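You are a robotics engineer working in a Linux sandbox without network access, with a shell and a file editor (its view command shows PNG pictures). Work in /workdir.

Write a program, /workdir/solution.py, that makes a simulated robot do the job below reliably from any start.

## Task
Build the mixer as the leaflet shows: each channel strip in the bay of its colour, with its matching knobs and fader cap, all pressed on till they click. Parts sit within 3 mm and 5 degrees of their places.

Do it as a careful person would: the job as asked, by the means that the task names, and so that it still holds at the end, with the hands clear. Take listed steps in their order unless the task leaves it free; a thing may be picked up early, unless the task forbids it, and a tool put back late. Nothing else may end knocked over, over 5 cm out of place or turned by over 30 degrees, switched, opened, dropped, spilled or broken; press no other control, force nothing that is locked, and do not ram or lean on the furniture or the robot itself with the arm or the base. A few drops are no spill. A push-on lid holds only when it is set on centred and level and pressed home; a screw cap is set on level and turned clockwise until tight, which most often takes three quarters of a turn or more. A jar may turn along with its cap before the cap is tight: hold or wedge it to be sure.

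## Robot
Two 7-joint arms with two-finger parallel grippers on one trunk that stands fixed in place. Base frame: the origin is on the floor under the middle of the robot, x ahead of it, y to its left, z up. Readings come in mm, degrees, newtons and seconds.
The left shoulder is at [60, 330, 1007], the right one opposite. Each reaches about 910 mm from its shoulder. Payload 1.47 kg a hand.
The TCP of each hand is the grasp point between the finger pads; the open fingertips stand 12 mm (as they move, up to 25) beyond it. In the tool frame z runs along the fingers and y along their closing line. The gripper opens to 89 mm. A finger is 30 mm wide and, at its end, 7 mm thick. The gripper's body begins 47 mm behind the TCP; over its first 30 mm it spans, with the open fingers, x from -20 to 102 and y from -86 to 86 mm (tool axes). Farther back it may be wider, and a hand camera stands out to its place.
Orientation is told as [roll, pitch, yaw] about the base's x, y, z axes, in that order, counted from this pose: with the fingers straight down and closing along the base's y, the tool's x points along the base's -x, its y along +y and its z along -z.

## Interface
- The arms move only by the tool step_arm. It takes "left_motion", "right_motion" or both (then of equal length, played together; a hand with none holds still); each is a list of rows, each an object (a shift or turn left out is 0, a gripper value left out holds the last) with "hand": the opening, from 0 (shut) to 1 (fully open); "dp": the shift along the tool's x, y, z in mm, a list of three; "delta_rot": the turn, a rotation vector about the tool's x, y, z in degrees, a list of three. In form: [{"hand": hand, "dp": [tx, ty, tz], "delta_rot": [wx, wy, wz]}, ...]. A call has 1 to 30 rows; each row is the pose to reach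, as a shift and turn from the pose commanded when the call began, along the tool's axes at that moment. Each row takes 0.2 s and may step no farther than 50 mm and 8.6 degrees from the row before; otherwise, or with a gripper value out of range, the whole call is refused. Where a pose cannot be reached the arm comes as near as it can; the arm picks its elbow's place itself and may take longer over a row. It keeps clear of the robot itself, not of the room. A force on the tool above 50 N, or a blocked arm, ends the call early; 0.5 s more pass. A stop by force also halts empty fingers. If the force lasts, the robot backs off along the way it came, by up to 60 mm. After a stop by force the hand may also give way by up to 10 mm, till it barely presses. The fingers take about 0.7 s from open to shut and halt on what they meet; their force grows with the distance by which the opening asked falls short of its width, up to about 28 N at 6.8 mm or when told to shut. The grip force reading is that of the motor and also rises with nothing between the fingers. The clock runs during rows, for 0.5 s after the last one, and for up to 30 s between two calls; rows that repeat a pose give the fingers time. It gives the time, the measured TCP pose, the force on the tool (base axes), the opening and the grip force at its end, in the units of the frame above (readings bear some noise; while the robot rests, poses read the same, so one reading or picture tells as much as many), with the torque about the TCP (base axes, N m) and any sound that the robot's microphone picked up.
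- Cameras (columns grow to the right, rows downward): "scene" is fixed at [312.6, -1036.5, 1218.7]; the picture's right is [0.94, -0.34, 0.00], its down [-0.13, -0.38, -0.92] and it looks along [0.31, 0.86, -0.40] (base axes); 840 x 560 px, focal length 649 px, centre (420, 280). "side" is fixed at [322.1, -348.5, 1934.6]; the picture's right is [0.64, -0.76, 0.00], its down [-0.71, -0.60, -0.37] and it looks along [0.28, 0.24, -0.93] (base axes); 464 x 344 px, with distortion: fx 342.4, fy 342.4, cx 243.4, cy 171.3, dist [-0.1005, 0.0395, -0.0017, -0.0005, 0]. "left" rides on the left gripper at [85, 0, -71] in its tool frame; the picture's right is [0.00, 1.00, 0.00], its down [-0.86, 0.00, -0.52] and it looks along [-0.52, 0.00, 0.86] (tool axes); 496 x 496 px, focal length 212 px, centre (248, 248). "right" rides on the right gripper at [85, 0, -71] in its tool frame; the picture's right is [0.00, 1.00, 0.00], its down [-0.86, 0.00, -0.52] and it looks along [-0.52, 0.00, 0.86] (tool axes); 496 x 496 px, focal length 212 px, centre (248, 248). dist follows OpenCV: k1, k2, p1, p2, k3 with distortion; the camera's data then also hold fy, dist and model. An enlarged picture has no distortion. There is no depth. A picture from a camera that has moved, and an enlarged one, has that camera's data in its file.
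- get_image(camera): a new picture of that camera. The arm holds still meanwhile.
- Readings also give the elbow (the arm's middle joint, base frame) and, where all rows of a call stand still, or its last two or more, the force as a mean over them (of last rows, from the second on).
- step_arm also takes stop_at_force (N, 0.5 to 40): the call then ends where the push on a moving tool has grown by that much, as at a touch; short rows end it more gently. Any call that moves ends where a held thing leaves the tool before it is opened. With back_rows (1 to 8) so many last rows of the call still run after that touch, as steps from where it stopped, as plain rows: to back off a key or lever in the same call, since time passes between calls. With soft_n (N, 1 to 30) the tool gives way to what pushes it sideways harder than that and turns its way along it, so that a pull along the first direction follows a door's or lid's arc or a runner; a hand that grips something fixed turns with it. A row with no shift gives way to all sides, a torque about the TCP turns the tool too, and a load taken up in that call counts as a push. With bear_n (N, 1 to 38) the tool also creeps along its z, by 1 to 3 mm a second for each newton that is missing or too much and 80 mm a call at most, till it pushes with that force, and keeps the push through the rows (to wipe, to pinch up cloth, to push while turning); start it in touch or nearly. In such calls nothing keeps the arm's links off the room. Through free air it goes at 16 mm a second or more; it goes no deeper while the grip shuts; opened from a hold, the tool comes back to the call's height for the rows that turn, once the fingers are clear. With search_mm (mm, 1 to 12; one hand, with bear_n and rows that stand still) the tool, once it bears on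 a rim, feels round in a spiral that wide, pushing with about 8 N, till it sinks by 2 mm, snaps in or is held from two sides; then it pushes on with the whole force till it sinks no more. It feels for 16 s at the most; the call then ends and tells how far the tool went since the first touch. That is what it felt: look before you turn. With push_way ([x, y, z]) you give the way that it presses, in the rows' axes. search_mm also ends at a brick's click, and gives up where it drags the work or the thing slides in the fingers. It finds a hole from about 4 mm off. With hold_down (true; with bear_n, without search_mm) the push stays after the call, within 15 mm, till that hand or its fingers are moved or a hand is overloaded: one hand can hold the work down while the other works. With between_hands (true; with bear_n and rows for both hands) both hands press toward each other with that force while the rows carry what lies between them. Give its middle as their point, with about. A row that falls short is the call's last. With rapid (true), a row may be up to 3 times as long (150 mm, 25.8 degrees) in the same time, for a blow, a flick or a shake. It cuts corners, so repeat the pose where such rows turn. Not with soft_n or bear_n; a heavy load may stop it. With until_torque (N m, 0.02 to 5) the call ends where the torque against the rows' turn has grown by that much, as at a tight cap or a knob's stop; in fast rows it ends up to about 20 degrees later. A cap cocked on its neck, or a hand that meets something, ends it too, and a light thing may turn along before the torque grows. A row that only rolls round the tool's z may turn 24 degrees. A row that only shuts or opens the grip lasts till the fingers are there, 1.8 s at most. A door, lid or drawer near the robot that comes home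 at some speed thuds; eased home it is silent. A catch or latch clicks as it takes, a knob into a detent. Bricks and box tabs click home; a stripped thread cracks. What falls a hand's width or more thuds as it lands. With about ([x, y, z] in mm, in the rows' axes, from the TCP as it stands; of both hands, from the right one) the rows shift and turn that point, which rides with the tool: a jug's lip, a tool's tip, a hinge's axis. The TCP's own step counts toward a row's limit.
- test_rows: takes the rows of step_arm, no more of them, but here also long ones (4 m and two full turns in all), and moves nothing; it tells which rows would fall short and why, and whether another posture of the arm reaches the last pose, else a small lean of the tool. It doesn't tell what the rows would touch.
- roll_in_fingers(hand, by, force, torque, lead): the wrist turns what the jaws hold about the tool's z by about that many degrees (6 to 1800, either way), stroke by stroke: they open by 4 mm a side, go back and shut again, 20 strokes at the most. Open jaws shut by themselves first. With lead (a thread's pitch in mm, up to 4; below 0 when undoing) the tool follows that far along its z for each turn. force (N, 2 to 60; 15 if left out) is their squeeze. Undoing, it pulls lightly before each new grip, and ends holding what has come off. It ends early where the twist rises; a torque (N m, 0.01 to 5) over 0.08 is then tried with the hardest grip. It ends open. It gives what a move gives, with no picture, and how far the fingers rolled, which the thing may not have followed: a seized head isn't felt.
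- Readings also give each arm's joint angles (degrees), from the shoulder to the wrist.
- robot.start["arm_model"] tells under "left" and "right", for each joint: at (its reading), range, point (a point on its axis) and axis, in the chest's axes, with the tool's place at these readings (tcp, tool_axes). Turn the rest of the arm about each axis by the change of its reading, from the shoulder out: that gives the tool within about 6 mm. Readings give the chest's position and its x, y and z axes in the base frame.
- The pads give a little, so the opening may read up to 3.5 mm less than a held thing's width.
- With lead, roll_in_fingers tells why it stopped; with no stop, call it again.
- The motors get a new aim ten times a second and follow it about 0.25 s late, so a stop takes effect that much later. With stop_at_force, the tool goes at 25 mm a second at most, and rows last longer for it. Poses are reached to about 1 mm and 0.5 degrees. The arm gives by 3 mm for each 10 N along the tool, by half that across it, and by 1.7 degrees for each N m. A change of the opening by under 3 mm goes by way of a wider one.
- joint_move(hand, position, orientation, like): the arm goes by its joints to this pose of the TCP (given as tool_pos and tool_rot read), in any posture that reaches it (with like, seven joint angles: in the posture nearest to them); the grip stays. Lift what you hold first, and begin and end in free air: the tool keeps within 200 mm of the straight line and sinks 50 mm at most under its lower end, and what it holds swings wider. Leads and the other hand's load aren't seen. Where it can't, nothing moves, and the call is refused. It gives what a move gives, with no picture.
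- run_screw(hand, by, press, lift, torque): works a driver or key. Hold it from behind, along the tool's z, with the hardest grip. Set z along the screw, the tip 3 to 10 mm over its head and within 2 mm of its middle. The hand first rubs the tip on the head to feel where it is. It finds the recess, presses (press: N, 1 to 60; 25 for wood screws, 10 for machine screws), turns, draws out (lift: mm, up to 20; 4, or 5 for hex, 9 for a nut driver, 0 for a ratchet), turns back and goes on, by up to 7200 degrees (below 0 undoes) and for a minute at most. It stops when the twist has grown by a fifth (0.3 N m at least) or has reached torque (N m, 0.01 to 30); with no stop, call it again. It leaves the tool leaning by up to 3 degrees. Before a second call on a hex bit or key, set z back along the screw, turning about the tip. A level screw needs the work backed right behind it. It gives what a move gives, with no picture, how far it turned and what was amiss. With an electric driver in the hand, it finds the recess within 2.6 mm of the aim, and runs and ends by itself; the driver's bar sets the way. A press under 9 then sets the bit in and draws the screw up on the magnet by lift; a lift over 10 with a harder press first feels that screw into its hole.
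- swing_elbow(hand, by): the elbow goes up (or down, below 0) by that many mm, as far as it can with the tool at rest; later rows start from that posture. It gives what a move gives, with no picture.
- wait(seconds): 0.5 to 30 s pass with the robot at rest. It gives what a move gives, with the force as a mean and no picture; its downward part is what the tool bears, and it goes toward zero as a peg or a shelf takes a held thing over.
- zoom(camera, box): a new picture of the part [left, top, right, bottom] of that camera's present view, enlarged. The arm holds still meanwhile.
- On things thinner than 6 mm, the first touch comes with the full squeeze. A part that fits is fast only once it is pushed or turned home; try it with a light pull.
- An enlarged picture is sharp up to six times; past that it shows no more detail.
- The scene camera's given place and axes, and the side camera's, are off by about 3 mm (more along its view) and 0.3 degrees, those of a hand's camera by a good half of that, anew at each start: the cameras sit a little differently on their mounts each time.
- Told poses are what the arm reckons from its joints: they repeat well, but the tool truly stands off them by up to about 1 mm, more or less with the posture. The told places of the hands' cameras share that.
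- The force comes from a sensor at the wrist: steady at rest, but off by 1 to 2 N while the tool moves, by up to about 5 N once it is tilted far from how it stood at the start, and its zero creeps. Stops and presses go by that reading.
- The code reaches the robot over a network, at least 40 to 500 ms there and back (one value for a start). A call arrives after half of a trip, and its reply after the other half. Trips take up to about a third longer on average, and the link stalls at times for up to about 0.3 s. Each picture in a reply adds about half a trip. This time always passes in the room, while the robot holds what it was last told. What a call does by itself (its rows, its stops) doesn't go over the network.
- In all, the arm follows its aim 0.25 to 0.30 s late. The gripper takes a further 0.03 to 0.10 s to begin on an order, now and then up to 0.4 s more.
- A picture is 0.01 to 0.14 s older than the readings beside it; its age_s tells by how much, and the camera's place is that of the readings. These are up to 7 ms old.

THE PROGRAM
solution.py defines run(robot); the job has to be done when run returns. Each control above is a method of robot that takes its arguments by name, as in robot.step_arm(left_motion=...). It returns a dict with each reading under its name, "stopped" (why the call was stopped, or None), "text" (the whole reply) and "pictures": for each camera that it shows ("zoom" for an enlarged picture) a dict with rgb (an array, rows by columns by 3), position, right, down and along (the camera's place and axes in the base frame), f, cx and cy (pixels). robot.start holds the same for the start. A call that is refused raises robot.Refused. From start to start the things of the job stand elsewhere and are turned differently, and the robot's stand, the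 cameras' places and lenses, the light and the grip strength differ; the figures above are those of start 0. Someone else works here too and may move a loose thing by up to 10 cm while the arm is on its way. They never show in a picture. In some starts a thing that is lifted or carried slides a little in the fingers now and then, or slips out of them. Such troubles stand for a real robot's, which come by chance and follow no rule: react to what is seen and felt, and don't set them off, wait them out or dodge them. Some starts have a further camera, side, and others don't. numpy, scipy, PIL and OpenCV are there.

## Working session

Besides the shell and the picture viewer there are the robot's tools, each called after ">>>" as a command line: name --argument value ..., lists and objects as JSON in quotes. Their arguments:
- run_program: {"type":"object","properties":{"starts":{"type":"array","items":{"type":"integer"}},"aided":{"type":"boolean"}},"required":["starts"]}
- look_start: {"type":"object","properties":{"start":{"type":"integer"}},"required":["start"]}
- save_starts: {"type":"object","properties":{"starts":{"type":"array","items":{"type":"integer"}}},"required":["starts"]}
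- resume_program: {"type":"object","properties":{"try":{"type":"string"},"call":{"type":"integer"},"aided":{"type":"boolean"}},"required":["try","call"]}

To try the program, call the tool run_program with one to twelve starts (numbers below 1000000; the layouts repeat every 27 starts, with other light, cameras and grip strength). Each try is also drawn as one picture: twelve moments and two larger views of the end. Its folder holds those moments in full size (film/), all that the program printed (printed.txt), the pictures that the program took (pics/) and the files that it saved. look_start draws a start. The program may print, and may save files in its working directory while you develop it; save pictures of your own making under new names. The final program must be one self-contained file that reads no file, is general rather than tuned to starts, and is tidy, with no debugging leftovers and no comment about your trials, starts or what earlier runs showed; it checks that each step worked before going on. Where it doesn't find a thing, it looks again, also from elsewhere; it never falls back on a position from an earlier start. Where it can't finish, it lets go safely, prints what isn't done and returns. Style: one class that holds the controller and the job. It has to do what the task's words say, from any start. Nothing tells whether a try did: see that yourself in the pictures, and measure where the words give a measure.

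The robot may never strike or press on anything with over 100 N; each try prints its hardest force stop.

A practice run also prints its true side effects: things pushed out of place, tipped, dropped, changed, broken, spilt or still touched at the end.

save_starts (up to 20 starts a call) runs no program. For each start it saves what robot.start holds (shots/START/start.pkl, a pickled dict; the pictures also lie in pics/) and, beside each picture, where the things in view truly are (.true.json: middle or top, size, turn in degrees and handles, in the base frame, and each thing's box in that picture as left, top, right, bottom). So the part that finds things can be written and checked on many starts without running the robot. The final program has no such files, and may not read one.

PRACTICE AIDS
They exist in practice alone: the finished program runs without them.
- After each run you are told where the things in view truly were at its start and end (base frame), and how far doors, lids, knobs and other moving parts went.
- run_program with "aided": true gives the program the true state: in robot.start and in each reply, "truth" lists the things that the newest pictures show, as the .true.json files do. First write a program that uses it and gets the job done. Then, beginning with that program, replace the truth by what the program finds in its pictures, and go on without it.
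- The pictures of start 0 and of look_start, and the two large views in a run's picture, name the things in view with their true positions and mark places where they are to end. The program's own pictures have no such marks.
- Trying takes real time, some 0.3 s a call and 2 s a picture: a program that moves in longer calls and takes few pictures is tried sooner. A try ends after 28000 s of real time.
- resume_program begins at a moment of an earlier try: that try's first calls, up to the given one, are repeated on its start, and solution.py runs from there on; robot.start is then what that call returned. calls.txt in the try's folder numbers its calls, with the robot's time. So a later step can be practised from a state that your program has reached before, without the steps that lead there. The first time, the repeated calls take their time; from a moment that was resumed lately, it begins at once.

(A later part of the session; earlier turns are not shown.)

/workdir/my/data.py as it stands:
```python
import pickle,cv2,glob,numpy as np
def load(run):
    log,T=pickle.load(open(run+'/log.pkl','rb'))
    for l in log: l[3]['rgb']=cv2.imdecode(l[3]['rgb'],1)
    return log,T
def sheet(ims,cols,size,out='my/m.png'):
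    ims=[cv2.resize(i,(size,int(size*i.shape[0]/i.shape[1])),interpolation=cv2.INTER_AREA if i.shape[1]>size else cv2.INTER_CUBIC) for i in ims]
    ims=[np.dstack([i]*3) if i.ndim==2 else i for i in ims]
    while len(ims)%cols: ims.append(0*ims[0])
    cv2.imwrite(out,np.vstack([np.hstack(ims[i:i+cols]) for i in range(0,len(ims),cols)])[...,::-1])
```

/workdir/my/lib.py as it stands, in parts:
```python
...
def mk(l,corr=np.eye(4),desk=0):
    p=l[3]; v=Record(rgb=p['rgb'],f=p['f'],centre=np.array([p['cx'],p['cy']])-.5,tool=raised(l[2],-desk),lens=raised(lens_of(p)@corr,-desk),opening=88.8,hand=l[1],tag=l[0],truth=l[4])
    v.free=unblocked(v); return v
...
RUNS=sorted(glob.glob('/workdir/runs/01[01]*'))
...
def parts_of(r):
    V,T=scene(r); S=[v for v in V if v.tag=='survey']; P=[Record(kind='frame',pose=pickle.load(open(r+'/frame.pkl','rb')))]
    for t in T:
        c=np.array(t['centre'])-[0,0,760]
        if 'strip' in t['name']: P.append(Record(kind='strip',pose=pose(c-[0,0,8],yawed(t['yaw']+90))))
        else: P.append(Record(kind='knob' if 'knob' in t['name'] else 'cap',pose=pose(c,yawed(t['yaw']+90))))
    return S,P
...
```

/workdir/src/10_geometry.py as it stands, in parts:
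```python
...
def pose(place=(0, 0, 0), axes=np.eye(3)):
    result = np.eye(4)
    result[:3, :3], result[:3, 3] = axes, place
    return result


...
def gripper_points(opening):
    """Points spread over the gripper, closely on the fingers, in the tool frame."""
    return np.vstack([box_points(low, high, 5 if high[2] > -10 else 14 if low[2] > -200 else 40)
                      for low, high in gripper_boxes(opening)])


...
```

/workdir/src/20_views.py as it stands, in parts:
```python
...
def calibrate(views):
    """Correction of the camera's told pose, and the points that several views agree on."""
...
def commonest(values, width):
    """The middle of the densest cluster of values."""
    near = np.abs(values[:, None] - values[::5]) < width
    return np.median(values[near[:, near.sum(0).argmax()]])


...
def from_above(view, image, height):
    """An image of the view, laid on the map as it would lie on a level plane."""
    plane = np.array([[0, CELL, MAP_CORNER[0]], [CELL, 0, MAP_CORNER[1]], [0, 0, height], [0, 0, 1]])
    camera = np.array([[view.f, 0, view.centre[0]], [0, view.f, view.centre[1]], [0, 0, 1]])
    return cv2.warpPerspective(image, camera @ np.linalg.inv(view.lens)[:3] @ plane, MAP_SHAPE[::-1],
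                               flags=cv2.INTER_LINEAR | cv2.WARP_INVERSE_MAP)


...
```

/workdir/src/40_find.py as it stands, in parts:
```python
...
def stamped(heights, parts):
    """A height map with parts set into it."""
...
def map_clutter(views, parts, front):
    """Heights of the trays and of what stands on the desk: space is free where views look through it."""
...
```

```bash
cd /workdir && cat src/40_find.py my/lib.py my/collect.py
```

```text
# ---------------------------------------------------------------- finding things

def find_frame(views, empty):
    """The frame's pose, guessed from patches that look like its labels, or None."""
    labels = [blob for colour in HUES for blob in blobs(views, colour, DECK + 19, (5, 16), (28, 46))]
    guesses = [pose(blob.place, yawed(blob.yaw % 180 - 90)) @ pose([-96.75, -side, -19])
               for blob in labels for side in BAYS]
    if not guesses:
        return None
    found = fit(frame_model(empty), views, guesses, [5, 5, 3, 0.3, 0.3, 6], 7)
    return found if found.quality > 0.45 else None


def colour_share(views, colour, points):
    """How much the points look like a colour in the views, on average."""
    total, seen = np.sum([cv2.remap(np.dstack([likeness(view, colour) * view.free, view.free]).astype(np.float32),
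                                    project(view, points)[None].astype(np.float32), None, cv2.INTER_LINEAR)[0]
                          for view in views], (0, 1))
    return total / max(seen, 1)


def read_labels(views, frame):
    """The colour of each bay."""
    table = [[colour_share(views, colour, apply(frame, [(96.75, side + y, 19) for y in (-12, -6, 0, 6, 12)]))
              for colour in COLOURS] for side in BAYS]
    return [COLOURS[k] for k in linear_sum_assignment(table, maximize=True)[1]]


def without_parts(view, parts):
    """The view with the pixels of known things masked out."""
    free = view.free.copy()
    for part in parts:
        corners = apply(part.pose, np.vstack([box_corners(low - 2, high + 2) for low, high in SOLIDS[part.kind]]))
        if np.all(apply(np.linalg.inv(view.lens), corners)[:, 2] > 50):
            cv2.fillConvexPoly(free, cv2.convexHull(project(view, corners).astype(np.int32)), 0)
    return Record(**{**vars(view), 'free': free})


def surface_masks(view):
    """Pixels that show the desk or a tray, and those that show a tray's grey mat."""
    hue, saturation, value = hsv_of(cv2.GaussianBlur(view.rgb, (0, 0), 0.8))
    value /= np.median(value[view.free > 0])
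    wood = (hue > 0) & (hue < 38) & (saturation < 0.6) & (saturation * value < 0.9) & (value > 0.35)
    grey = (saturation < 0.25) & (value > 0.5) & (value < 1.8)
    either = cv2.morphologyEx((wood | grey).astype(np.uint8), cv2.MORPH_CLOSE, disc(1))
    either = cv2.morphologyEx(either | 1 - view.free, cv2.MORPH_OPEN, disc(5)) > 0
    return either, grey & (saturation < 0.16)


def outline_on_map(places):
    """The map cells within the hull of places."""
    rows, columns = cell_of(places)
    hull = cv2.convexHull(np.column_stack([columns, rows]).astype(np.int32))
    return cv2.fillConvexPoly(np.zeros(MAP_SHAPE, np.uint8), hull, 1)


def stamped(heights, parts):
    """A height map with parts set into it."""
    heights = heights.copy()
    for part in parts:
        points = apply(part.pose, solid_points(part.kind, 1.4))
        np.maximum.at(heights, cell_of(points), points[:, 2].astype(np.float32))
    return heights


def map_clutter(views, parts, front):
    """Heights of the trays and of what stands on the desk: space is free where views look through it."""
    views = [without_parts(view, parts) for view in views]
    surfaces, mats = zip(*map(surface_masks, views))
    heights, standing = np.zeros(MAP_SHAPE, np.float32), np.ones(MAP_SHAPE, bool)
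    standing[:cell_of([front, 0])[0]] = False
    for height in range(12, 72, 6):
        through, seen = votes(views, surfaces, height)
        standing &= (through < np.minimum(1.5, 0.4 * seen)) & (seen > 1.5)
        heights[standing] = height + 4
    heights = cv2.morphologyEx(heights, cv2.MORPH_OPEN, disc(2))
    shaded = cv2.dilate(stamped(np.zeros_like(heights), parts), disc(24 / CELL)) > 0
    count, labels = cv2.connectedComponents((heights > 0).astype(np.uint8))
    for label in range(1, count):
        if shaded[labels == label].mean() > 0.8:
            heights[labels == label] = 0
    heights = cv2.morphologyEx(heights, cv2.MORPH_CLOSE, disc(10))
    inside, seen = votes(views, mats, TRAY)
    mat = cv2.morphologyEx(((inside > 0.5 * seen) & (heights == 0)).astype(np.uint8), cv2.MORPH_OPEN, disc(5))
    mat |= cv2.morphologyEx(mat, cv2.MORPH_CLOSE, np.ones((1, 90), np.uint8)) & (inside >= 0.2 * seen)
    for contour in cv2.findContours(mat, cv2.RETR_EXTERNAL, cv2.CHAIN_APPROX_SIMPLE)[0]:
        if cv2.contourArea(contour) * CELL ** 2 > 8000:
            middle, size, angle = cv2.minAreaRect(contour)
            tray = outline_on_map(place_of(*cv2.boxPoints((middle, np.add(size, 12 / CELL), angle)).T[::-1]))
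            heights = np.maximum(heights, np.float32(TRAY) * tray)
    return cv2.dilate(heights, disc(1))
import glob,pickle,time,sys,os
for _f in sorted(glob.glob('/workdir/src/[0-7]*.py')): exec(compile(open(_f).read(),_f,'exec'))
np.set_printoptions(suppress=True,precision=2,linewidth=170)
from data import load,sheet
TOLD=np.linalg.inv(pose())  # set below
def told_mount():
    s=pickle.load(open('/workdir/shots/0/start.pkl','rb'))
    tool=pose(s['left_tool_pos'],Rotation.from_euler('xyz',s['left_tool_rot'],degrees=True).as_matrix()@TOOL_DOWN)
    return np.linalg.inv(tool)@lens_of(s['pictures']['left'])
def mk(l,corr=np.eye(4),desk=0):
    p=l[3]; v=Record(rgb=p['rgb'],f=p['f'],centre=np.array([p['cx'],p['cy']])-.5,tool=raised(l[2],-desk),lens=raised(lens_of(p)@corr,-desk),opening=88.8,hand=l[1],tag=l[0],truth=l[4])
    v.free=unblocked(v); return v
def scene(run):
    L,T=load(run); f=run+'/cal.pkl'
    if not os.path.exists(f):
        C={}
        for h in('left','right'):
            corr,pts=calibrate([mk(l) for l in L if l[0]=='survey' and l[1]==h]); C[h]=(corr,commonest(pts[:,2],2))
            print(run,h,len(pts),corr[:3,3],turn_of(corr[:3,:3]),round(C[h][1],2))
        pickle.dump(C,open(f,'wb'))
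    C=pickle.load(open(f,'rb'))
    return [mk(l,*C[l[1]]) for l in L],T
RUNS=sorted(glob.glob('/workdir/runs/01[01]*'))
def overlay(model,view,P,colour=None,crop=None,size=240,gamma=.75):
    lv,ac,w,off,st=[a[0] for a in match_edges(model,P[None],view,edge_image(view,colour),0.8,colour,())]
    uv=project(view,lv+P[:3,3]); im=(255*(view.rgb/255.)**gamma).astype(np.uint8); o=np.zeros(2); k=size/im.shape[1]
    if crop:
        r=int(crop*view.f/np.linalg.norm(P[:3,3]-view.lens[:3,3])); o=np.clip(project(view,P[:3,3]).astype(int)-r,0,max(0,496-2*r)); im=im[o[1]:o[1]+2*r,o[0]:o[0]+2*r]; k=size/im.shape[1]
    im=cv2.resize(im,(size,size),interpolation=cv2.INTER_CUBIC if k>1 else cv2.INTER_AREA)
    for p,ww,s,d in zip(uv,w,st,off):
        if ww>0: cv2.circle(im,tuple(int(a) for a in ((p-o+.5)*k-.5)*16),20,(0,255,255) if s/(1+(d/.4)**2)>.4 else (255,0,255),-1,cv2.LINE_AA,4)
    return im
def colour_at(v,P):
    uv=project(v,P).astype(int); sub=v.rgb[uv[1]-25:uv[1]+25,uv[0]-25:uv[0]+25]
    return max(HUES,key=lambda c:likeness(Record(rgb=sub),c).mean())
def pairs():
    for r in RUNS:
        V,T=scene(r); C=[v for v in V if v.tag=='close']
        for a,b in zip(C[::2],C[1::2]):
            P=np.array(a.truth['centre'])-[0,0,760]
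            yield r[-9:],[a,b],a.truth,P,colour_at(a,P)
def tips(kind,P,yaw=0):
    if kind=='strip':
        return [pose(P+[0,0,dz]+yawed(yaw)@[dx,0,0],yawed(yaw+a)@turn(t)) for t in[(0,0,0),(0,6,0),(0,-6,0),(20,0,0),(-20,0,0),(85,0,0),(-85,0,0)] for a in(0,180) for dz in(-6,4) for dx in(-8,8)]
def parts_of(r):
    V,T=scene(r); S=[v for v in V if v.tag=='survey']; P=[Record(kind='frame',pose=pickle.load(open(r+'/frame.pkl','rb')))]
    for t in T:
        c=np.array(t['centre'])-[0,0,760]
        if 'strip' in t['name']: P.append(Record(kind='strip',pose=pose(c-[0,0,8],yawed(t['yaw']+90))))
        else: P.append(Record(kind='knob' if 'knob' in t['name'] else 'cap',pose=pose(c,yawed(t['yaw']+90))))
    return S,P
def arm_of(hand,s=None):
    s=s or pickle.load(open('/workdir/shots/0/start.pkl','rb')); told=s['arm_model'][hand]
    chest = pose(np.array(s['chest position'])-[0,0,760], np.array(s['chest axes']).T)
    tool=pose(np.array(s[hand+'_tool_pos'])-[0,0,760],Rotation.from_euler('xyz',s[hand+'_tool_rot'],degrees=True).as_matrix()@TOOL_DOWN)
    return Record(joints=np.array(told['at']), limits=np.array(told['range']), tool=tool,points=apply(chest, told['point']), axes=unit(np.array(told['axis'])) @ chest[:3, :3].T)
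import pickle
class MixerBuilder:
    def __init__(self, robot):
        self.robot = robot
        self.state = dict(robot.start)
        chest = pose(robot.start['chest position'], np.array(robot.start['chest axes']).T)
        self.arms = {}
        self.log=[]; self.truth={}
        for hand, told in robot.start['arm_model'].items():
            tool = self.measured(hand)
            picture = robot.start['pictures'][hand]
            lens = pose(picture['position'], np.column_stack([picture[k] for k in ('right', 'down', 'along')]))
            self.arms[hand] = Record(
                joints=np.array(told['at']), limits=np.array(told['range']), tool=tool,
                points=apply(chest, told['point']), axes=unit(np.array(told['axis'])) @ chest[:3, :3].T,
                commanded=tool, mount=np.linalg.inv(tool) @ lens, picture=picture)
        self.note(robot.start)
    def note(self,r):
        for t in r.get('truth') or []: self.truth[(t['name'],tuple(t['centre']))]=t
    def call(self, control, **arguments):
        reply = getattr(self.robot, control)(**arguments)
        self.state.update(reply); self.note(reply)
        if reply['stopped']: print('STOP',reply['stopped'])
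        return reply
    def measured(self, hand):
        axes = Rotation.from_euler('xyz', self.state[hand + '_tool_rot'], degrees=True).as_matrix()
        return pose(self.state[hand + '_tool_pos'], axes @ TOOL_DOWN)
    def rows(self, hand, path):
        base = np.linalg.inv(self.arms[hand].commanded)
        return [{'dp': (base @ p)[:3, 3].tolist(), 'delta_rot': turn_of((base @ p)[:3, :3]).tolist()} for p in path]
    def way(self, hand, goals, step):
        path = [self.arms[hand].commanded]
        for goal in goals:
            path += glide(self.arms[hand], path[-1], goal, step)
        return path[1:]
    def move(self, hand, goals, step=45):
        arm = self.arms[hand]
        path = self.way(hand, goals, step)
        path += path[-1:] * 2
        while path:
            chunk, path = path[:30], path[30:]
            reply = self.call('step_arm', **{hand + '_motion': self.rows(hand, chunk)})
            arm.commanded = chunk[-1]
            if reply['stopped']: break
        now = self.measured(hand)
        off = apart(now, arm.commanded)
        if off[0]>2 or off[1]>1: print('OFF',off,reply['text'][-200:])
        arm.commanded = now
    def repose(self, hand, goal):
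        arm = self.arms[hand]
        now = np.array(self.state[hand + '_joint angles'])
        for q in postures(arm, goal):
            tools = arm_chain(arm, np.linspace(now, q, 25))[0]
            low = min(apply(t, gripper_points(FULL_OPENING))[:, 2].min() for t in tools)
            print('repose', hand, now, q.round(), round(low))
            if low > 880:
                self.call('joint_move', hand=hand, position=goal[:3, 3].tolist(), like=q.tolist(),
                          orientation=Rotation.from_matrix(goal[:3, :3] @ TOOL_DOWN).as_euler('xyz', degrees=True).tolist())
                self.call('wait',seconds=.5)
                arm.commanded = self.measured(hand)
                return True
    def travel(self, hand, goal):
        path = self.way(hand, [goal], 45)
        path = path[::-1][::int(np.ceil(len(path) / 30))][::-1]
        r = self.call('test_rows', **{hand + '_motion': self.rows(hand, path)})
        q = np.array(self.state[hand + '_joint angles'])
        bad = 'would fall short' in r['text']
        if bad or strain(q) > 2.5:
            print('test', r['text'], 'strain', strain(q))
            here = self.measured(hand)
            self.move(hand, [raised(here, max(0, 980 - here[2, 3]))])
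            self.repose(hand, raised(goal, max(0, 980 - goal[2, 3])))
        elif not hasattr(self,'said'): self.said=print(r['text'])
        self.move(hand, [goal])
    def lens_at(self, hand, place, heading, tilt=LOOK_TILT):
        axes = aim(heading, tilt)
        return pose(np.array(place) - axes @ self.arms[hand].mount[:3, 3], axes)
    def keep(self,tag,hand,pic,extra=None):
        pic=dict(pic); pic['rgb']=cv2.imencode('.png',pic['rgb'])[1]
        self.log.append((tag,hand,self.measured(hand),pic,extra))
    def zoom(self,hand,P,half):
        arm=self.arms[hand]; c=apply(np.linalg.inv(self.measured(hand)@arm.mount),P)
        uv=248+212*c[:2]/c[2]; r=np.clip(212*half/c[2],42,247); uv=np.clip(uv,r,496-r)
        return self.call('zoom',camera=hand,box=[int(v) for v in np.r_[uv-r,uv+r]])['pictures']['zoom']
    def run(self):
        for hand,side in(('right',-1),('left',1)):
            self.repose(hand,self.lens_at(hand,[520,side*450,1130],0))
        S={'left':[(640,480,1080,0,31),(560,380,1060,-40,50),(660,250,1080,0,31),(680,250,1080,40,15),(700,20,1080,-20,31)],
           'right':[(640,-560,1060,0,31),(800,-450,1060,-10,31),(560,-440,1060,40,50),(640,-330,1060,0,31),(660,-280,1080,-40,15),(780,-240,1060,10,31),(640,-90,1060,20,31)]}
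        for hand,side in(('left',1),('right',-1)):
            for x,y,z,hd,tl in S[hand]:
                self.travel(hand,self.lens_at(hand,[x,y,z],hd,tl))
                self.keep('survey',hand,self.call('get_image',camera=hand)['pictures'][hand])
            T=[t for t in self.truth.values() if ('strip' in t['name'])==(hand=='left')]
            rng=np.random.default_rng(int(abs(self.state['left_tool_pos'][0]*10))+len(self.truth))
            T.sort(key=lambda t:-(t['tilt']>3)-rng.random())
            for t in T[:2 if hand=='left' else 7]:
                P=np.array(t['centre']); out=bearing(P-self.arms[hand].points[0])
                for s in(1,-1):
                    C=P+yawed(out)@[-70,s*100,0]; C[2]=995 if hand=='right' else 1050
                    self.travel(hand,self.lens_at(hand,C,out))
                    self.keep('close',hand,self.zoom(hand,P,45 if hand=='right' else 110),t)
            self.travel(hand,self.lens_at(hand,[520,side*450,1130],0))
        pickle.dump((self.log,list(self.truth.values())),open('log.pkl','wb'))
        print(len(self.truth))
def run(robot): MixerBuilder(robot).run()
```

View /workdir/start0/pics/000_scene.png

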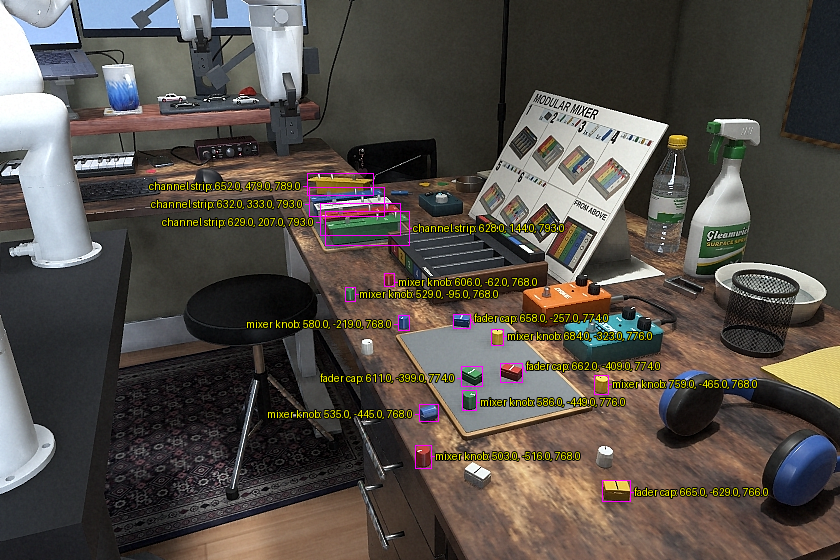

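```bash
cd /workdir && cat my/base.py my/e4.py my/x.py my/t.py my/t2.py my/data.py my/mont.py; ls runs runs/011_start28 runs/009*
```

```text
import numpy as np, cv2, pickle
from scipy.spatial.transform import Rotation as Rot
R0=np.diag([-1.,1.,-1.])
def rot(v): return Rot.from_rotvec(np.radians(v)).as_matrix()
def rotvec(R): return np.degrees(Rot.from_matrix(R).as_rotvec())
def from_rpy(a): return Rot.from_euler('xyz',a,degrees=True).as_matrix()@R0
def to_rpy(R): return Rot.from_matrix(R@R0).as_euler('xyz',degrees=True)
def aim(heading,tilt):
    h,t=np.radians([heading,tilt])
    z=np.array([np.cos(h)*np.sin(t),np.sin(h)*np.sin(t),-np.cos(t)])
    x=np.array([np.cos(h)*np.cos(t),np.sin(h)*np.cos(t),np.sin(t)])
    return np.column_stack([x,np.cross(z,x),z])
def rodr(a,ang):
    K=np.array([[0,-a[2],a[1]],[a[2],0,-a[0]],[-a[1],a[0],0]])
    return np.eye(3)+np.sin(ang)*K+(1-np.cos(ang))*K@K
class Kin:
    def __init__(s,m,chest):
        s.at=np.array(m['at']); s.rng=np.array(m['range']); s.pt=np.array(m['point'])+chest
        s.ax=np.array(m['axis']); s.ax/=np.linalg.norm(s.ax,axis=1)[:,None]
        s.tcp=np.array(m['tcp'])+chest; s.R=Rot.from_matrix(np.array(m['tool_axes']).T).as_matrix()
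    def fk(s,q):
        R=np.eye(3); t=np.zeros(3); P=[];A=[]
        for i in range(7):
            P.append(R@s.pt[i]+t); A.append(R@s.ax[i])
            Ri=rodr(s.ax[i],np.radians(q[i]-s.at[i]))
            t=t+R@(s.pt[i]-Ri@s.pt[i]); R=R@Ri
        return R@s.tcp+t,R@s.R,np.array(P),np.array(A)
    def ik(s,p,R,q0,it=80):
        q=np.array(q0,float)
        for _ in range(it):
            pp,RR,P,A=s.fk(q)
            e=np.r_[p-pp,200*np.radians(rotvec(R@RR.T))]
            if np.linalg.norm(e)<0.2: break
            J=np.vstack([np.cross(A,pp-P).T,200*A.T])
            dq=np.degrees(J.T@np.linalg.solve(J@J.T+100*np.eye(6),e))
            q=np.clip(q+dq*min(1,15/np.abs(dq).max()),s.rng[:,0]+2,s.rng[:,1]-2)
        return q,np.linalg.norm(e)
class B:
    def __init__(s,robot):
        s.r=robot; s.st=dict(robot.start)
        s.kin={h:Kin(robot.start['arm_model'][h],np.array(robot.start['chest position'])) for h in('left','right')} if 'arm_model' in robot.start else None
        s.n=0
    def call(s,name,**k):
        r=getattr(s.r,name)(**k); s.n+=1
        s.st.update({a:b for a,b in r.items()})
        if r.get('stopped'): print(s.n,'STOP',r['stopped'])
        ex=[l for l in r['text'].split('\n') if not l.startswith(('t:','left_','right_','chest','left joints','right joints')) and 'times; it has' not in l]
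        ex=[l for l in ex if l!='taken' and not l.startswith('stops so')]
        if ex: print(s.n,'TEXT',ex)
        return r
    def pose(s,h): return np.array(s.st[h+'_tool_pos']),from_rpy(s.st[h+'_tool_rot'])
    def info(s,h,tag=''):
        print(s.n,tag,'t',s.st['t'],'p',s.st[h+'_tool_pos'],'r',s.st[h+'_tool_rot'],'F',s.st[h+'_wrist_force'],'w',s.st[h+'_gripper_width'],s.st[h+'_grip_force'],'q',s.st[h+'_joint angles'])
    def move(s,h,p=None,R=None,grip=None,step=40,turn=8,hold=0,**k):
        while True:
            p0,Ra=s.pose(h)
            p1=p0 if p is None else np.array(p,float); R1=Ra if R is None else R
            d=Ra.T@(p1-p0); w=rotvec(Ra.T@R1)
            n=int(max(1,np.ceil(np.linalg.norm(d)/step),np.ceil(np.linalg.norm(w)/turn)))
            m=min(n,30-hold)
            rows=[{'dp':list(map(float,d*i/n)),'delta_rot':list(map(float,w*i/n))} for i in range(1,m+1)]
            rows+=[dict(rows[-1]) for _ in range(hold)]
            if grip is not None:
                for r in rows: r['hand']=float(np.clip(grip/88.8,0,1))
            r=s.call('step_arm',**{h+'_motion':rows},**k)
            if m==n or r['stopped']: return r
    def jmove(s,h,p,R):
        p=np.array(p,float); sh=s.kin[h].pt[0]; az=np.degrees(np.arctan2(p[1]-sh[1],p[0]-sh[0]))
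        q,e=s.kin[h].ik(p,R,[az*s.kin[h].ax[0][2],10,0,90,0,60,0])
        print('jmove',q.round(),e)
        return s.call('joint_move',hand=h,position=list(map(float,p)),orientation=list(map(float,to_rpy(R))),like=list(map(float,q)))
    def img(s,c): return s.call('get_image',camera=c)['pictures'][c]
    def zoom(s,c,box): return s.call('zoom',camera=c,box=[int(b) for b in box])['pictures']['zoom']
    def zoomat(s,h,P,half):
        p,R=s.pose(h); c=R.T@(np.array(P)-p)-[85,0,-71]
        al=np.array([-.5175,0,.8557]); dn=np.array([-.8557,0,-.5175])
        u=248+212*c[1]/(c@al); v=248+212*(c@dn)/(c@al); r=max(41,212*half/(c@al)); r=min(r,247)
        u=np.clip(u,r,496-r); v=np.clip(v,r,496-r)
        return s.zoom(h,[u-r,v-r,u+r,v+r])
    def camat(s,h,C,R,**k):
        return s.move(h,np.array(C)-R@[85,0,-71],R,**k)
def knob_top(r=6.4): return circ([0,0,0],r,32)
def run(robot):
    b=B(robot); h='right'; log=[]
    b.move('left',[560,300,1020],aim(0,31))
    def look(P,d,hd,tl,off=(0,0,0)):
        R=aim(hd,tl); b.move(h,np.array(P)-d*R@AL-R@[85,0,-71]+off,R,hold=2)
    P=[580,-219,768]
    for a in[(190,0,31),(200,10,62)]:
        look(P,*a); log.append(b.zoomat(h,P,15)); b.info(h)
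    P=[535,-445,768]
    for a in[(200,0,31),(190,0,20,(110,0,0))]:
        look(P,*a); log.append(b.zoomat(h,P,15)); b.info(h)
    look([700,-50,800],230,20,35)
    # tracking
    p0,R=b.pose(h); cmd=np.zeros(3)
    for d in[(1,0,0),(.3,0,0),(.3,0,0),(.3,0,0),(-.3,0,0),(-.3,0,0),(-.3,0,0),(0,.3,0),(0,.3,0),(0,.3,0),(0,-.3,0),(0,-.3,0),(0,0,-10),(0,0,-10),(0,0,-10),(0,0,0)]:
        cmd+=d; b.call('step_arm',right_motion=[{'dp':list(R.T@np.array(d,float))}]*2); print(cmd,b.pose(h)[0]-p0-cmd,rotvec(b.pose(h)[1]@R.T))
    pickle.dump(log,open('log.pkl','wb'))
    T=aim(26,38); p=np.array([606,-62,761.5+17])
    look(p,170,26,38); c=fix(b.zoomat(h,p,15),h); log.append(c.rgb)
    p,_=fit([c],knob_top(),p,np.eye(3),sig=(5,5,.01,.01,.01,.01),reach=(20,12,8,4,3,2),draw='k0.png')
    G=p+[0,0,-17+4]-corner(T,15)
    b.move(h,G+[0,0,40],T,grip=30,hold=2); b.move(h,G,T,stop_at_force=4,hold=2); b.info(h,'at')
    b.move(h,grip=0,hold=3); b.info(h,'closed'); G=b.pose(h)[0]
    b.move(h,G+[0,0,90],T,hold=2); b.info(h,'lifted'); q,Q=b.pose(h)
    c=fix(b.zoomat(h,p+q-G,15),h)
    ph,_=fit([c],knob_top(),p+q-G,np.eye(3),sig=(5,5,.01,.01,.01,.01),reach=(30,20,12,8,4,3,2),draw='k1.png')
    S=np.array([732.3+7.5+58,-52.25+84,802.2+16])
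    Gp=S+[0,0,17]+q-ph
    b.move(h,Gp+[-20,-10,25],T,hold=2); b.info(h,'near')
    c=fix(b.zoomat(h,S,15),h)
    S,_=fit([c],circ([0,0,0],2.25,24),S,np.eye(3),sig=(5,5,.01,.01,.01,.01),reach=(20,12,8,4,3,2),draw='k2.png')
    Gp=S+[0,0,17]+q-ph
    b.move(h,Gp+[0,0,15],T,hold=2);b.move(h,Gp+[0,0,3],T,hold=2); b.info(h,'above'); print(b.pose(h)[0]-Gp)
    b.zoom('scene',[440,180,540,260])
    for k in range(20):
        r=b.call('step_arm',right_motion=[{'dp':list(T.T@[0,0,-1.5])}]*2); print(b.pose(h)[0]-Gp,r['right_wrist_force'])
        if 'heard' in r['text'] or r['right_wrist_force'][2]>14: break
    b.zoom('scene',[440,180,540,260])
    b.move(h,grip=26,hold=3); b.move(h,b.pose(h)[0]+[0,0,40],T,hold=2)
    b.zoomat(h,S,25)
np.set_printoptions(suppress=True,precision=2,linewidth=150)
CAL={'right':np.array([0.48,1.29,-2.71,-0.03,0.01,-0.06]),'left':np.array([-1.2,-1.36,5.57,0.05,0.16,-0.11])}
AL=np.array([-.5175,0,.8557])
def fix(pic,h):
    x=CAL[h]; c=Cam(pic); c.c=c.c+x[:3]@c.R; c.R=rot(x[3:]).T@c.R; return c
def frame_edges(dividers=True):
    E=[]
    for i in range(-2,3):
        y=i*42
        for s in(-1,1):
            if dividers: E.append(seg([-65.75,y+s*17.7,0],[65.75,y+s*17.7,0],10))
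            E.append(seg([92,y+s*18.7,19],[101.5,y+s*18.7,19],2,.35))
        for u in(91.85,101.45): E.append(seg([u,y-14,19],[u,y+14,19],4))
        if dividers:
            for u in(-65.75,65.75): E.append(seg([u,y+20,0],[u,y+22,0],2,.2))
    return np.vstack(E)
PLATE=np.vstack([seg([-80,-20.6,0],[80,-20.6,0],30),seg([-80,20.6,0],[80,20.6,0],30),seg([80,-20,0],[80,20,0]),seg([-80,-20,0],[-80,20,0]),seg([-62,1.75,0],[-7,1.75,0]),seg([-62,-1.75,0],[-7,-1.75,0])])
def fit(cams,E,p,R,sig=(5,5,5,3,3,3),reach=(12,8,6,4,3,2,2),draw=None):
    x,sd,r=refine(cams,lambda x,k:tf(E,rot(x[3:])@R,p+x[:3]),np.zeros(6),sig,reach,draw)
    R=rot(x[3:])@R; print('fit',p+x[:3],Rot.from_matrix(R).as_euler('xyz',degrees=True),'sd',sd,r)
    return p+x[:3],R
def corner(R,w):
    tip=np.interp(w,[0,14,41,88.8],[24.8,25,23.5,12.5]); return R@[-16,0,tip]
def go(b,h,p,R=None,n=2,**k):
    b.move(h,p,R,hold=2,**k)
    for i in range(n):
        q,Q=b.pose(h); print('  err',q-p,rotvec(Q@(Q if R is None else R).T))
        if np.linalg.norm(q-p)<.2: break
        b.move(h,p,R,hold=2)
def strip_in(b,p,R,bay,pf,Rf,tilt=35,name='s'):
    h='left'
    hd=np.degrees(np.arctan2(R[1,0],R[0,0])); T=R@aim(0,tilt)
    G=p+R@[-10,0,-12]-corner(T,41)
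    b.move(h,G+[0,0,70],T,grip=54); go(b,h,G,T); b.info(h,'at')
    b.move(h,grip=0,hold=3); b.info(h,'closed')
    b.move(h,G+[0,0,90],T,hold=2); b.info(h,'lifted')
    q,Q=b.pose(h)
    c=fix(b.zoomat(h,p+[0,0,90],95),h); ph,Rh=fit([c],PLATE,p+q-G,R,draw=name+'_hand.png')
    pt=pf+Rf@[7.5,84-42*bay,3]
    Tp=Rf@Rh.T@Q; Gp=pt+Rf@Rh.T@(q-ph)
    b.move(h,Gp+[0,0,90],Tp); go(b,h,Gp+[0,0,42],Tp); b.info(h,'over')
    c=fix(b.img(h),h); fit([c],PLATE,pt+[0,0,42],Rf,draw=name+'_over.png'); fit([c],frame_edges(),pf,Rf,reach=(4,3,2,2))
    b.zoom('scene',[380,180,560,300])
    b.move(h,Gp+[0,0,14],Tp,stop_at_force=6,hold=2); b.info(h,'down')
    b.move(h,grip=48,hold=4); b.info(h,'open')
    b.move(h,Gp+[0,0,45],Tp,hold=2)
    c=fix(b.zoomat(h,pt,95),h); fit([c],PLATE,pt,Rf,draw=name+'_in.png')
    Pp=pt+Rf@[-5,0,0]-corner(Tp,18)
    b.move(h,Pp+[0,0,25],Tp,grip=18,hold=3)
    b.move(h,Pp+[0,0,-10],Tp,stop_at_force=3); b.info(h,'touch'); print('height',b.pose(h)[0]-Pp)
    for k in range(8):
        r=b.move(h,b.pose(h)[0]+[0,0,-1],hold=2); b.info(h,'press')
        if 'click' in r['text'] or r[h+'_wrist_force'][2]>35: break
    b.move(h,Pp+[0,0,40],Tp,hold=2)
    c=fix(b.zoomat(h,pt,95),h); fit([c],PLATE,pt,Rf,draw=name+'_end.png')
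    b.move(h,Pp+[-50,0,100],Tp,hold=2)
from lib import *
def guesses(kind,P,yaw=0):
    if kind=='strip':
        return [pose(P+[0,0,dz]+yawed(yaw)@[dx,0,0],yawed(yaw+a)@turn(t)) for t in[(0,0,0),(0,6,0),(0,-6,0),(20,0,0),(-20,0,0),(85,0,0),(-85,0,0)] for a in(0,180) for dz in(-6,4) for dx in(-8,8)]
    tips={'knob':[((0,0,0),360),((0,90,0),15),((180,0,0),360),((0,25,0),45)],
          'cap':[((0,0,0),15),((90,0,0),15),((0,90,0),15),((180,0,0),15),((0,25,0),15),((25,0,0),15)]}[kind]
    return [pose(P+[0,0,dz],yawed(a)@turn(t)) for t,s in tips for a in range(0,360,s) for dz in(-4,3)]
M={'knob':knob_model(),'cap':cap_model(),'strip':strip_model()}
rng=np.random.default_rng(0); ims=[];R=[]
for r,vs,t,P,c in pairs():
    t0=time.time()
    if 'strip' in t['name']:
        P0=np.r_[P[:2]+rng.normal(0,5,2),24]
        f=fit(M['strip'],vs,guesses('strip',P0,t['yaw']+90+rng.normal(0,4)),[15,15,10,15,15,15],14,c)
        e=apply(f.pose,[0,0,8])-P; print(r,c,t['tilt'],e,round(lean(f.pose[:3,2]),1),round(wrap(bearing(f.pose[:3,0])-t['yaw']-90),1),round(f.quality,2),round(time.time()-t0,2))
        if t['tilt']>5 and len(ims)<8: ims+=[overlay(M['strip'],v,f.pose,c,None,480) for v in vs]
        continue
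    kind='knob' if 'knob' in t['name'] else 'cap'
    P0=np.r_[P[:2]+rng.normal(0,1.5,2),12]
    F={k:fit(M[k],vs,guesses(k,P0),[5,5,6,25,25,25],6,c) for k in('knob','cap')}; f=F[kind]; o=F['cap' if kind=='knob' else 'knob']
    e=f.pose[:3,3]-P; tl=lean(f.pose[:3,2])
    R.append([*e,tl-t['tilt'],f.quality,o.quality,f.score,o.score,time.time()-t0,kind=='cap'])
    if np.abs(e).max()>3.5 or abs(tl-t['tilt'])>3 or o.quality>f.quality-.15: print(r,c,kind,t['tilt'],np.array(R[-1]))
R=np.array(R)
for k in(0,1): print(len(R[R[:,-1]==k]),'\n',np.percentile(R[R[:,-1]==k],[0,10,50,90,100],axis=0))
sheet(ims,4,480)
from lib import *
A=arm_of('right'); print(A.limits.T, A.points[0]); rng=np.random.default_rng(0); R=[]
for i in range(1500):
    t=rng.choice([-30,-15,0,15,30,38,45,52,60]); P=np.array([rng.uniform(480,920),rng.uniform(-650,250),rng.uniform(25,110)]); h=rng.uniform(-180,180)
    T=pose(P,aim(h,t)); arm=T[:3,3]-247*T[:3,2]-A.points[0]; al=arm@T[:3,2]; d=np.hypot(al,np.linalg.norm(arm-al*T[:3,2])-76)
    if d>670: continue
    q=postures(A,T); tw=wrap(h-bearing(arm))
    if len(q): pts=arm_chain(A,q[:1])[1][0]; R.append([1,d,tw,t,strain(q[0]),pts[3:,2].min(),*q[0]])
    else: R.append([0,d,tw,t]+[np.nan]*9)
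R=np.array(R); pickle.dump(R,open('my/reach.pkl','wb'))
for lo,hi in[(0,250),(250,300),(300,400),(400,550),(550,600),(600,625),(625,638),(638,645),(645,670)]:
    m=(R[:,1]>lo)&(R[:,1]<=hi); print(lo,hi,*['%d/%d'%(R[k,0].sum(),k.sum()) for a,b in[(0,60),(60,100),(100,120),(120,140),(140,160),(160,180)] for k in[m&(abs(R[:,2])>a)&(abs(R[:,2])<=b)]])
ok=(R[:,0]>0)&(abs(R[:,2])<140)&(R[:,1]<638)
for t in np.unique(R[:,3]):
    k=ok&(R[:,3]==t); print(t,'minz',R[k,5].min().round(),'q',R[k,6:].min(0).round(),R[k,6:].max(0).round())
print(R[(R[:,0]==0)&(abs(R[:,2])<140)&(R[:,1]<638)][:20,1:4])
import pickle,cv2,glob,numpy as np
def load(run):
    log,T=pickle.load(open(run+'/log.pkl','rb'))
    for l in log: l[3]['rgb']=cv2.imdecode(l[3]['rgb'],1)
    return log,T
def sheet(ims,cols,size,out='my/m.png'):
    ims=[cv2.resize(i,(size,int(size*i.shape[0]/i.shape[1])),interpolation=cv2.INTER_AREA if i.shape[1]>size else cv2.INTER_CUBIC) for i in ims]
    ims=[np.dstack([i]*3) if i.ndim==2 else i for i in ims]
    while len(ims)%cols: ims.append(0*ims[0])
    cv2.imwrite(out,np.vstack([np.hstack(ims[i:i+cols]) for i in range(0,len(ims),cols)])[...,::-1])
import sys,cv2,numpy as np,glob
# usage: mont.py out cols size files...
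out,cols,size=sys.argv[1],int(sys.argv[2]),int(sys.argv[3])
ims=[]
for f in sys.argv[4:]:
    im=cv2.imread(f); s=size/max(im.shape[:2]); im=cv2.resize(im,None,fx=s,fy=s,interpolation=cv2.INTER_AREA if s<1 else cv2.INTER_CUBIC)
    cv2.putText(im,f.split('/')[-1][:-4],(4,14),0,0.5,(0,255,255),1); ims.append(im)
H=max(i.shape[0] for i in ims); W=max(i.shape[1] for i in ims)
ims=[cv2.copyMakeBorder(i,0,H-i.shape[0],0,W-i.shape[1],0) for i in ims]
while len(ims)%cols: ims.append(np.zeros_like(ims[0]))
cv2.imwrite(out,np.vstack([np.hstack(ims[i:i+cols]) for i in range(0,len(ims),cols)]))
runs:
002_start1
004_start0
005_start0
007_start0
008_start0
009_start0
010_start19
011_start113
011_start129
011_start22
011_start28
011_start35
011_start50
011_start57
011_start65
011_start7
011_start80
011_start85
011_start94

runs/009_start0:
calls.txt
film
film.png
k0.png
k1.png
k2.png
log.pkl
pics
printed.txt
solution.py

runs/011_start28:
cal.pkl
calls.txt
film
film.png
frame.pkl
log.pkl
pics
printed.txt
solution.py
```

```bash
cd /workdir && cat > my/t3.py <<'E'
from lib import *
ims=[]
for r in RUNS[:12]:
    S,P=parts_of(r); t0=time.time()
    H=map_clutter(S,P,P[0].pose[0,3]-242); H=stamped(H,P)
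    pickle.dump((H,P),open(r+'/map.pkl','wb'))
    tot=sum(from_above(v,np.dstack([v.rgb*v.free[...,None],v.free]).astype(np.float32),0) for v in S)
    im=(255*(tot[...,:3]/np.maximum(tot[...,3:],1e-3)/255)**.6).astype(np.uint8)
    col=cv2.applyColorMap((H*3.4).clip(0,255).astype(np.uint8),cv2.COLORMAP_JET)[...,::-1]
    im=np.where(H[...,None]>0,im*.5+col*.5,im).astype(np.uint8)
    ims.append(np.ascontiguousarray(im[::-1,::-1][60:350,80:820])); print(r,round(time.time()-t0,1))
sheet(ims[:8],2,740)
E
python my/t3.py
```

```text
/workdir/runs/010_start19 0.9
/workdir/runs/011_start113 0.7
/workdir/runs/011_start129 0.8
/workdir/runs/011_start22 0.8
/workdir/runs/011_start28 0.7
/workdir/runs/011_start35 0.9
/workdir/runs/011_start50 0.9
/workdir/runs/011_start57 0.9
/workdir/runs/011_start65 0.9
/workdir/runs/011_start7 0.9
/workdir/runs/011_start80 0.9
/workdir/runs/011_start85 1.0
```

View /workdir/my/m.png

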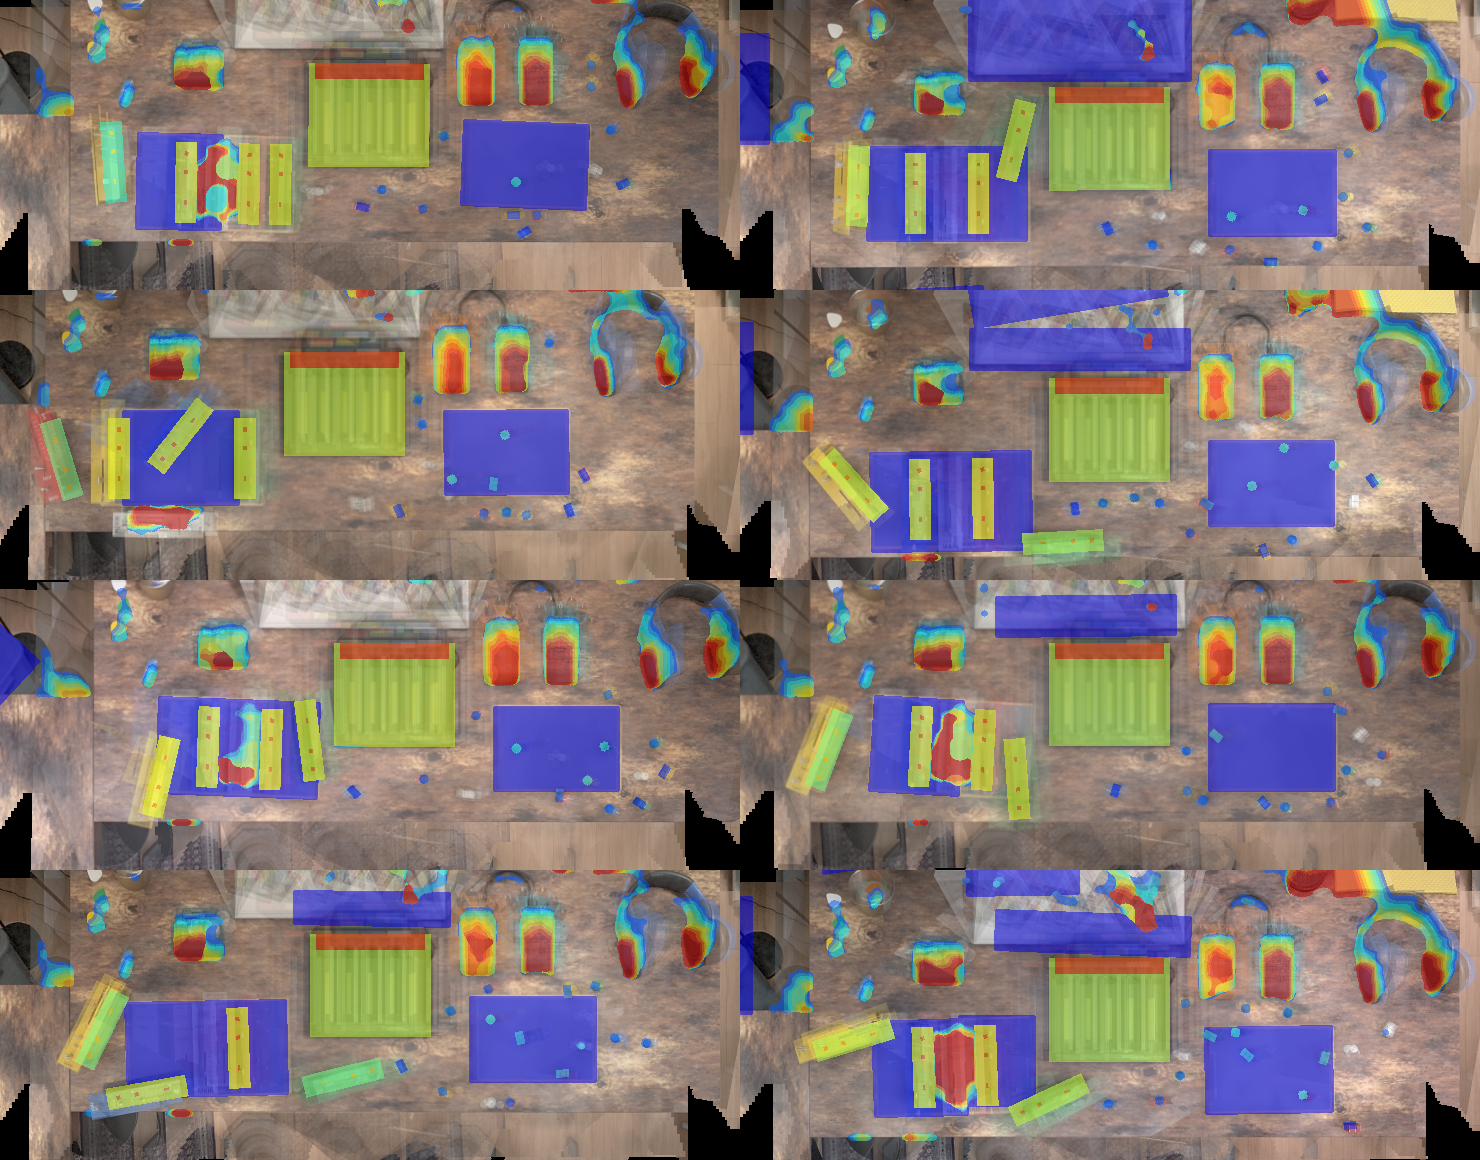

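```bash
cd /workdir && head -c 1500 runs/011_start28/printed.txt; echo; cat runs/011_*/printed.txt | cut -c1-4 | sort | uniq -c; grep -h -e OFF -e STOP runs/011_*/printed.txt | cut -c1-220 | head -8; head -c 1200 runs/011_start28/calls.txt; cat > my/t4.py <<'E'
from lib import *
for r in RUNS[1:4]:
    L,T=load(r); F=pickle.load(open(r+'/frame.pkl','rb')); A=[]
    for h in('left','right'):
        corr,pts=calibrate([mk(l) for l in L if l[0]=='survey' and l[1]==h]); A.append(pts-[F[0,3],F[1,3],760])
        print(h,commonest(pts[abs(pts[:,1])<450,2],2),commonest(pts[:,2],2))
    A=np.vstack(A); k=(A[:,2]>30)&(A[:,0]>125)&(A[:,2]<400)&(abs(A[:,1])<330)
    for z in range(30,330,40):
        m=k&(A[:,2]>z)&(A[:,2]<z+40)
        if m.sum()>3: print(z,m.sum(),np.percentile(A[m,0],[5,50]),np.percentile(A[m,1],[0,100]))
    k=(A[:,2]>60)&(A[:,1]>500)&(A[:,2]<600); print((A[k]+[F[0,3],F[1,3],0]).round()[:12].tolist())
print(len(gripper_points(28.)))
for s in (0,1,2,100,5000): print(pickle.load(open(f'shots/{s}/start.pkl','rb'))['chest position'])
E
python my/t4.py
```

```text
repose right [  33.4   -9.2    6.1  104.3    0.9   84.7 -140.5] [-13. -27.  -5. 145.  13.  33. -27.] 1006
repose left [  47.1  -31.7  -34.1  130.8  -17.6   76.9 -158.7] [-13. -27.  -5. 144.  13.  34. -27.] 999
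every row is in reach
test every row is in reach strain 3.2633454444444445
repose right [-40.1 -30.3  78.8 130.4  45.4  30.9 -18.7] [ 20.  -6.  -1. 133.  15.  22. -24.] 961
16

      1  -1.
     12 16
      9 OFF 
     18 ches
     12 ever
      4 left
     91 repo
      7 righ
     12 test
OFF (np.float64(2.0305334492507665), np.float64(0.44831317899988105)) 
OFF (np.float64(2.4313096016369804), np.float64(0.3599865880848239)) right_elbow: [-24.0, -314.9, 1292.0]
OFF (np.float64(2.2670572110073994), np.float64(0.30317467292421296)) right_elbow: [-23.0, -311.1, 1292.0]
OFF (np.float64(2.102486208897637), np.float64(0.41825078734023363)) ight_elbow: [223.0, -343.2, 1256.1]
OFF (np.float64(2.5604681578778297), np.float64(0.4240686162060151)) ight_elbow: [-23.1, -179.0, 1249.9]
OFF (np.float64(2.2801998121070572), np.float64(0.22552464607255696)) right_elbow: [-25.9, -314.2, 1291.9]
OFF (np.float64(2.504816376947828), np.float64(0.25974211012085985)) right_elbow: [65.0, -290.0, 1302.2]
OFF (np.float64(2.2994156274693816), np.float64(0.19803275619559355)) 
1 3.1 s joint_move
2 4.2 s wait
3 7.6 s joint_move
4 8.7 s wait
5 8.9 s test_rows
6 10.5 s step_arm
7 10.6 s get_image
8 10.8 s test_rows
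9 13.4 s step_arm
10 13.6 s get_image
11 13.8 s test_rows
12 16.4 s step_arm
13 16.6 s get_image
14 16.8 s test_rows
15 19.2 s step_arm
16 19.3 s get_image
17 19.5 s test_rows
18 22.7 s step_arm
19 22.8 s get_image
20 23.0 s test_rows
21 24.9 s step_arm
22 25.0 s zoom
23 25.1 s test_rows
24 27.2 s step_arm
25 27.3 s zoom
26 27.5 s test_rows
27 30.6 s step_arm
28 30.7 s zoom
29 30.9 s test_rows
30 33.1 s step_arm
31 33.2 s zoom
32 33.4 s test_rows
33 35.4 s step_arm
34 35.5 s test_rows
35 37.4 s step_arm
36 37.5 s get_image
37 37.7 s test_rows
38 40.0 s step_arm
39 40.1 s get_image
40 40.3 s test_rows
41 43.2 s step_arm
42 43.3 s get_image
43 43.5 s test_rows
44 46.1 s step_arm
45 46.2 s get_image
46 46.4 s test_rows
47 48.9 s step_arm
48 49.0 s get_image
49 49.2 s test_rows
50 52.0 s step_arm
51 52.1 s get_image
52 52.4 s test_rows
53 54.4 s step_arm
54 54.5 s get_image
55 54.7 s test_rows
56 56.9 s step_arm
57 57.0 s zoom
58 57.2 s test_rows
59 59.3 s step_arm
60 59.4 s zoom
61 59.6 s test_rows
62 61.2 s step_arm
63 61.4 s zoom
64 61.6 s test_roleft 760.1622134776815 760.3854406768567
right 760.3755471229008 760.1993884117992
30 94 [137.98 169.44] [-321.88  257.91]
70 16 [179.2  182.38] [-122.24  235.68]
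[]
left 759.1041977749632 758.9517271580828
right 761.9958178883978 761.9211942376373
30 65 [138.2  169.18] [-236.15  257.34]
70 6 [183.57 187.29] [-129.    151.89]
[]
left 758.2745770135775 758.3572900643093
right 763.50317137986 763.4772176940301
30 93 [163.17 175.05] [-232.62  253.86]
70 16 [183.56 186.04] [-135.09  234.84]
[]
1022
[0.0, -0.1, 1006.8]
[0.0, -0.0, 1007.1]
[-0.0, 0.0, 1007.0]
[0.0, -0.0, 1007.1]
[0.1, 0.0, 1006.8]
```

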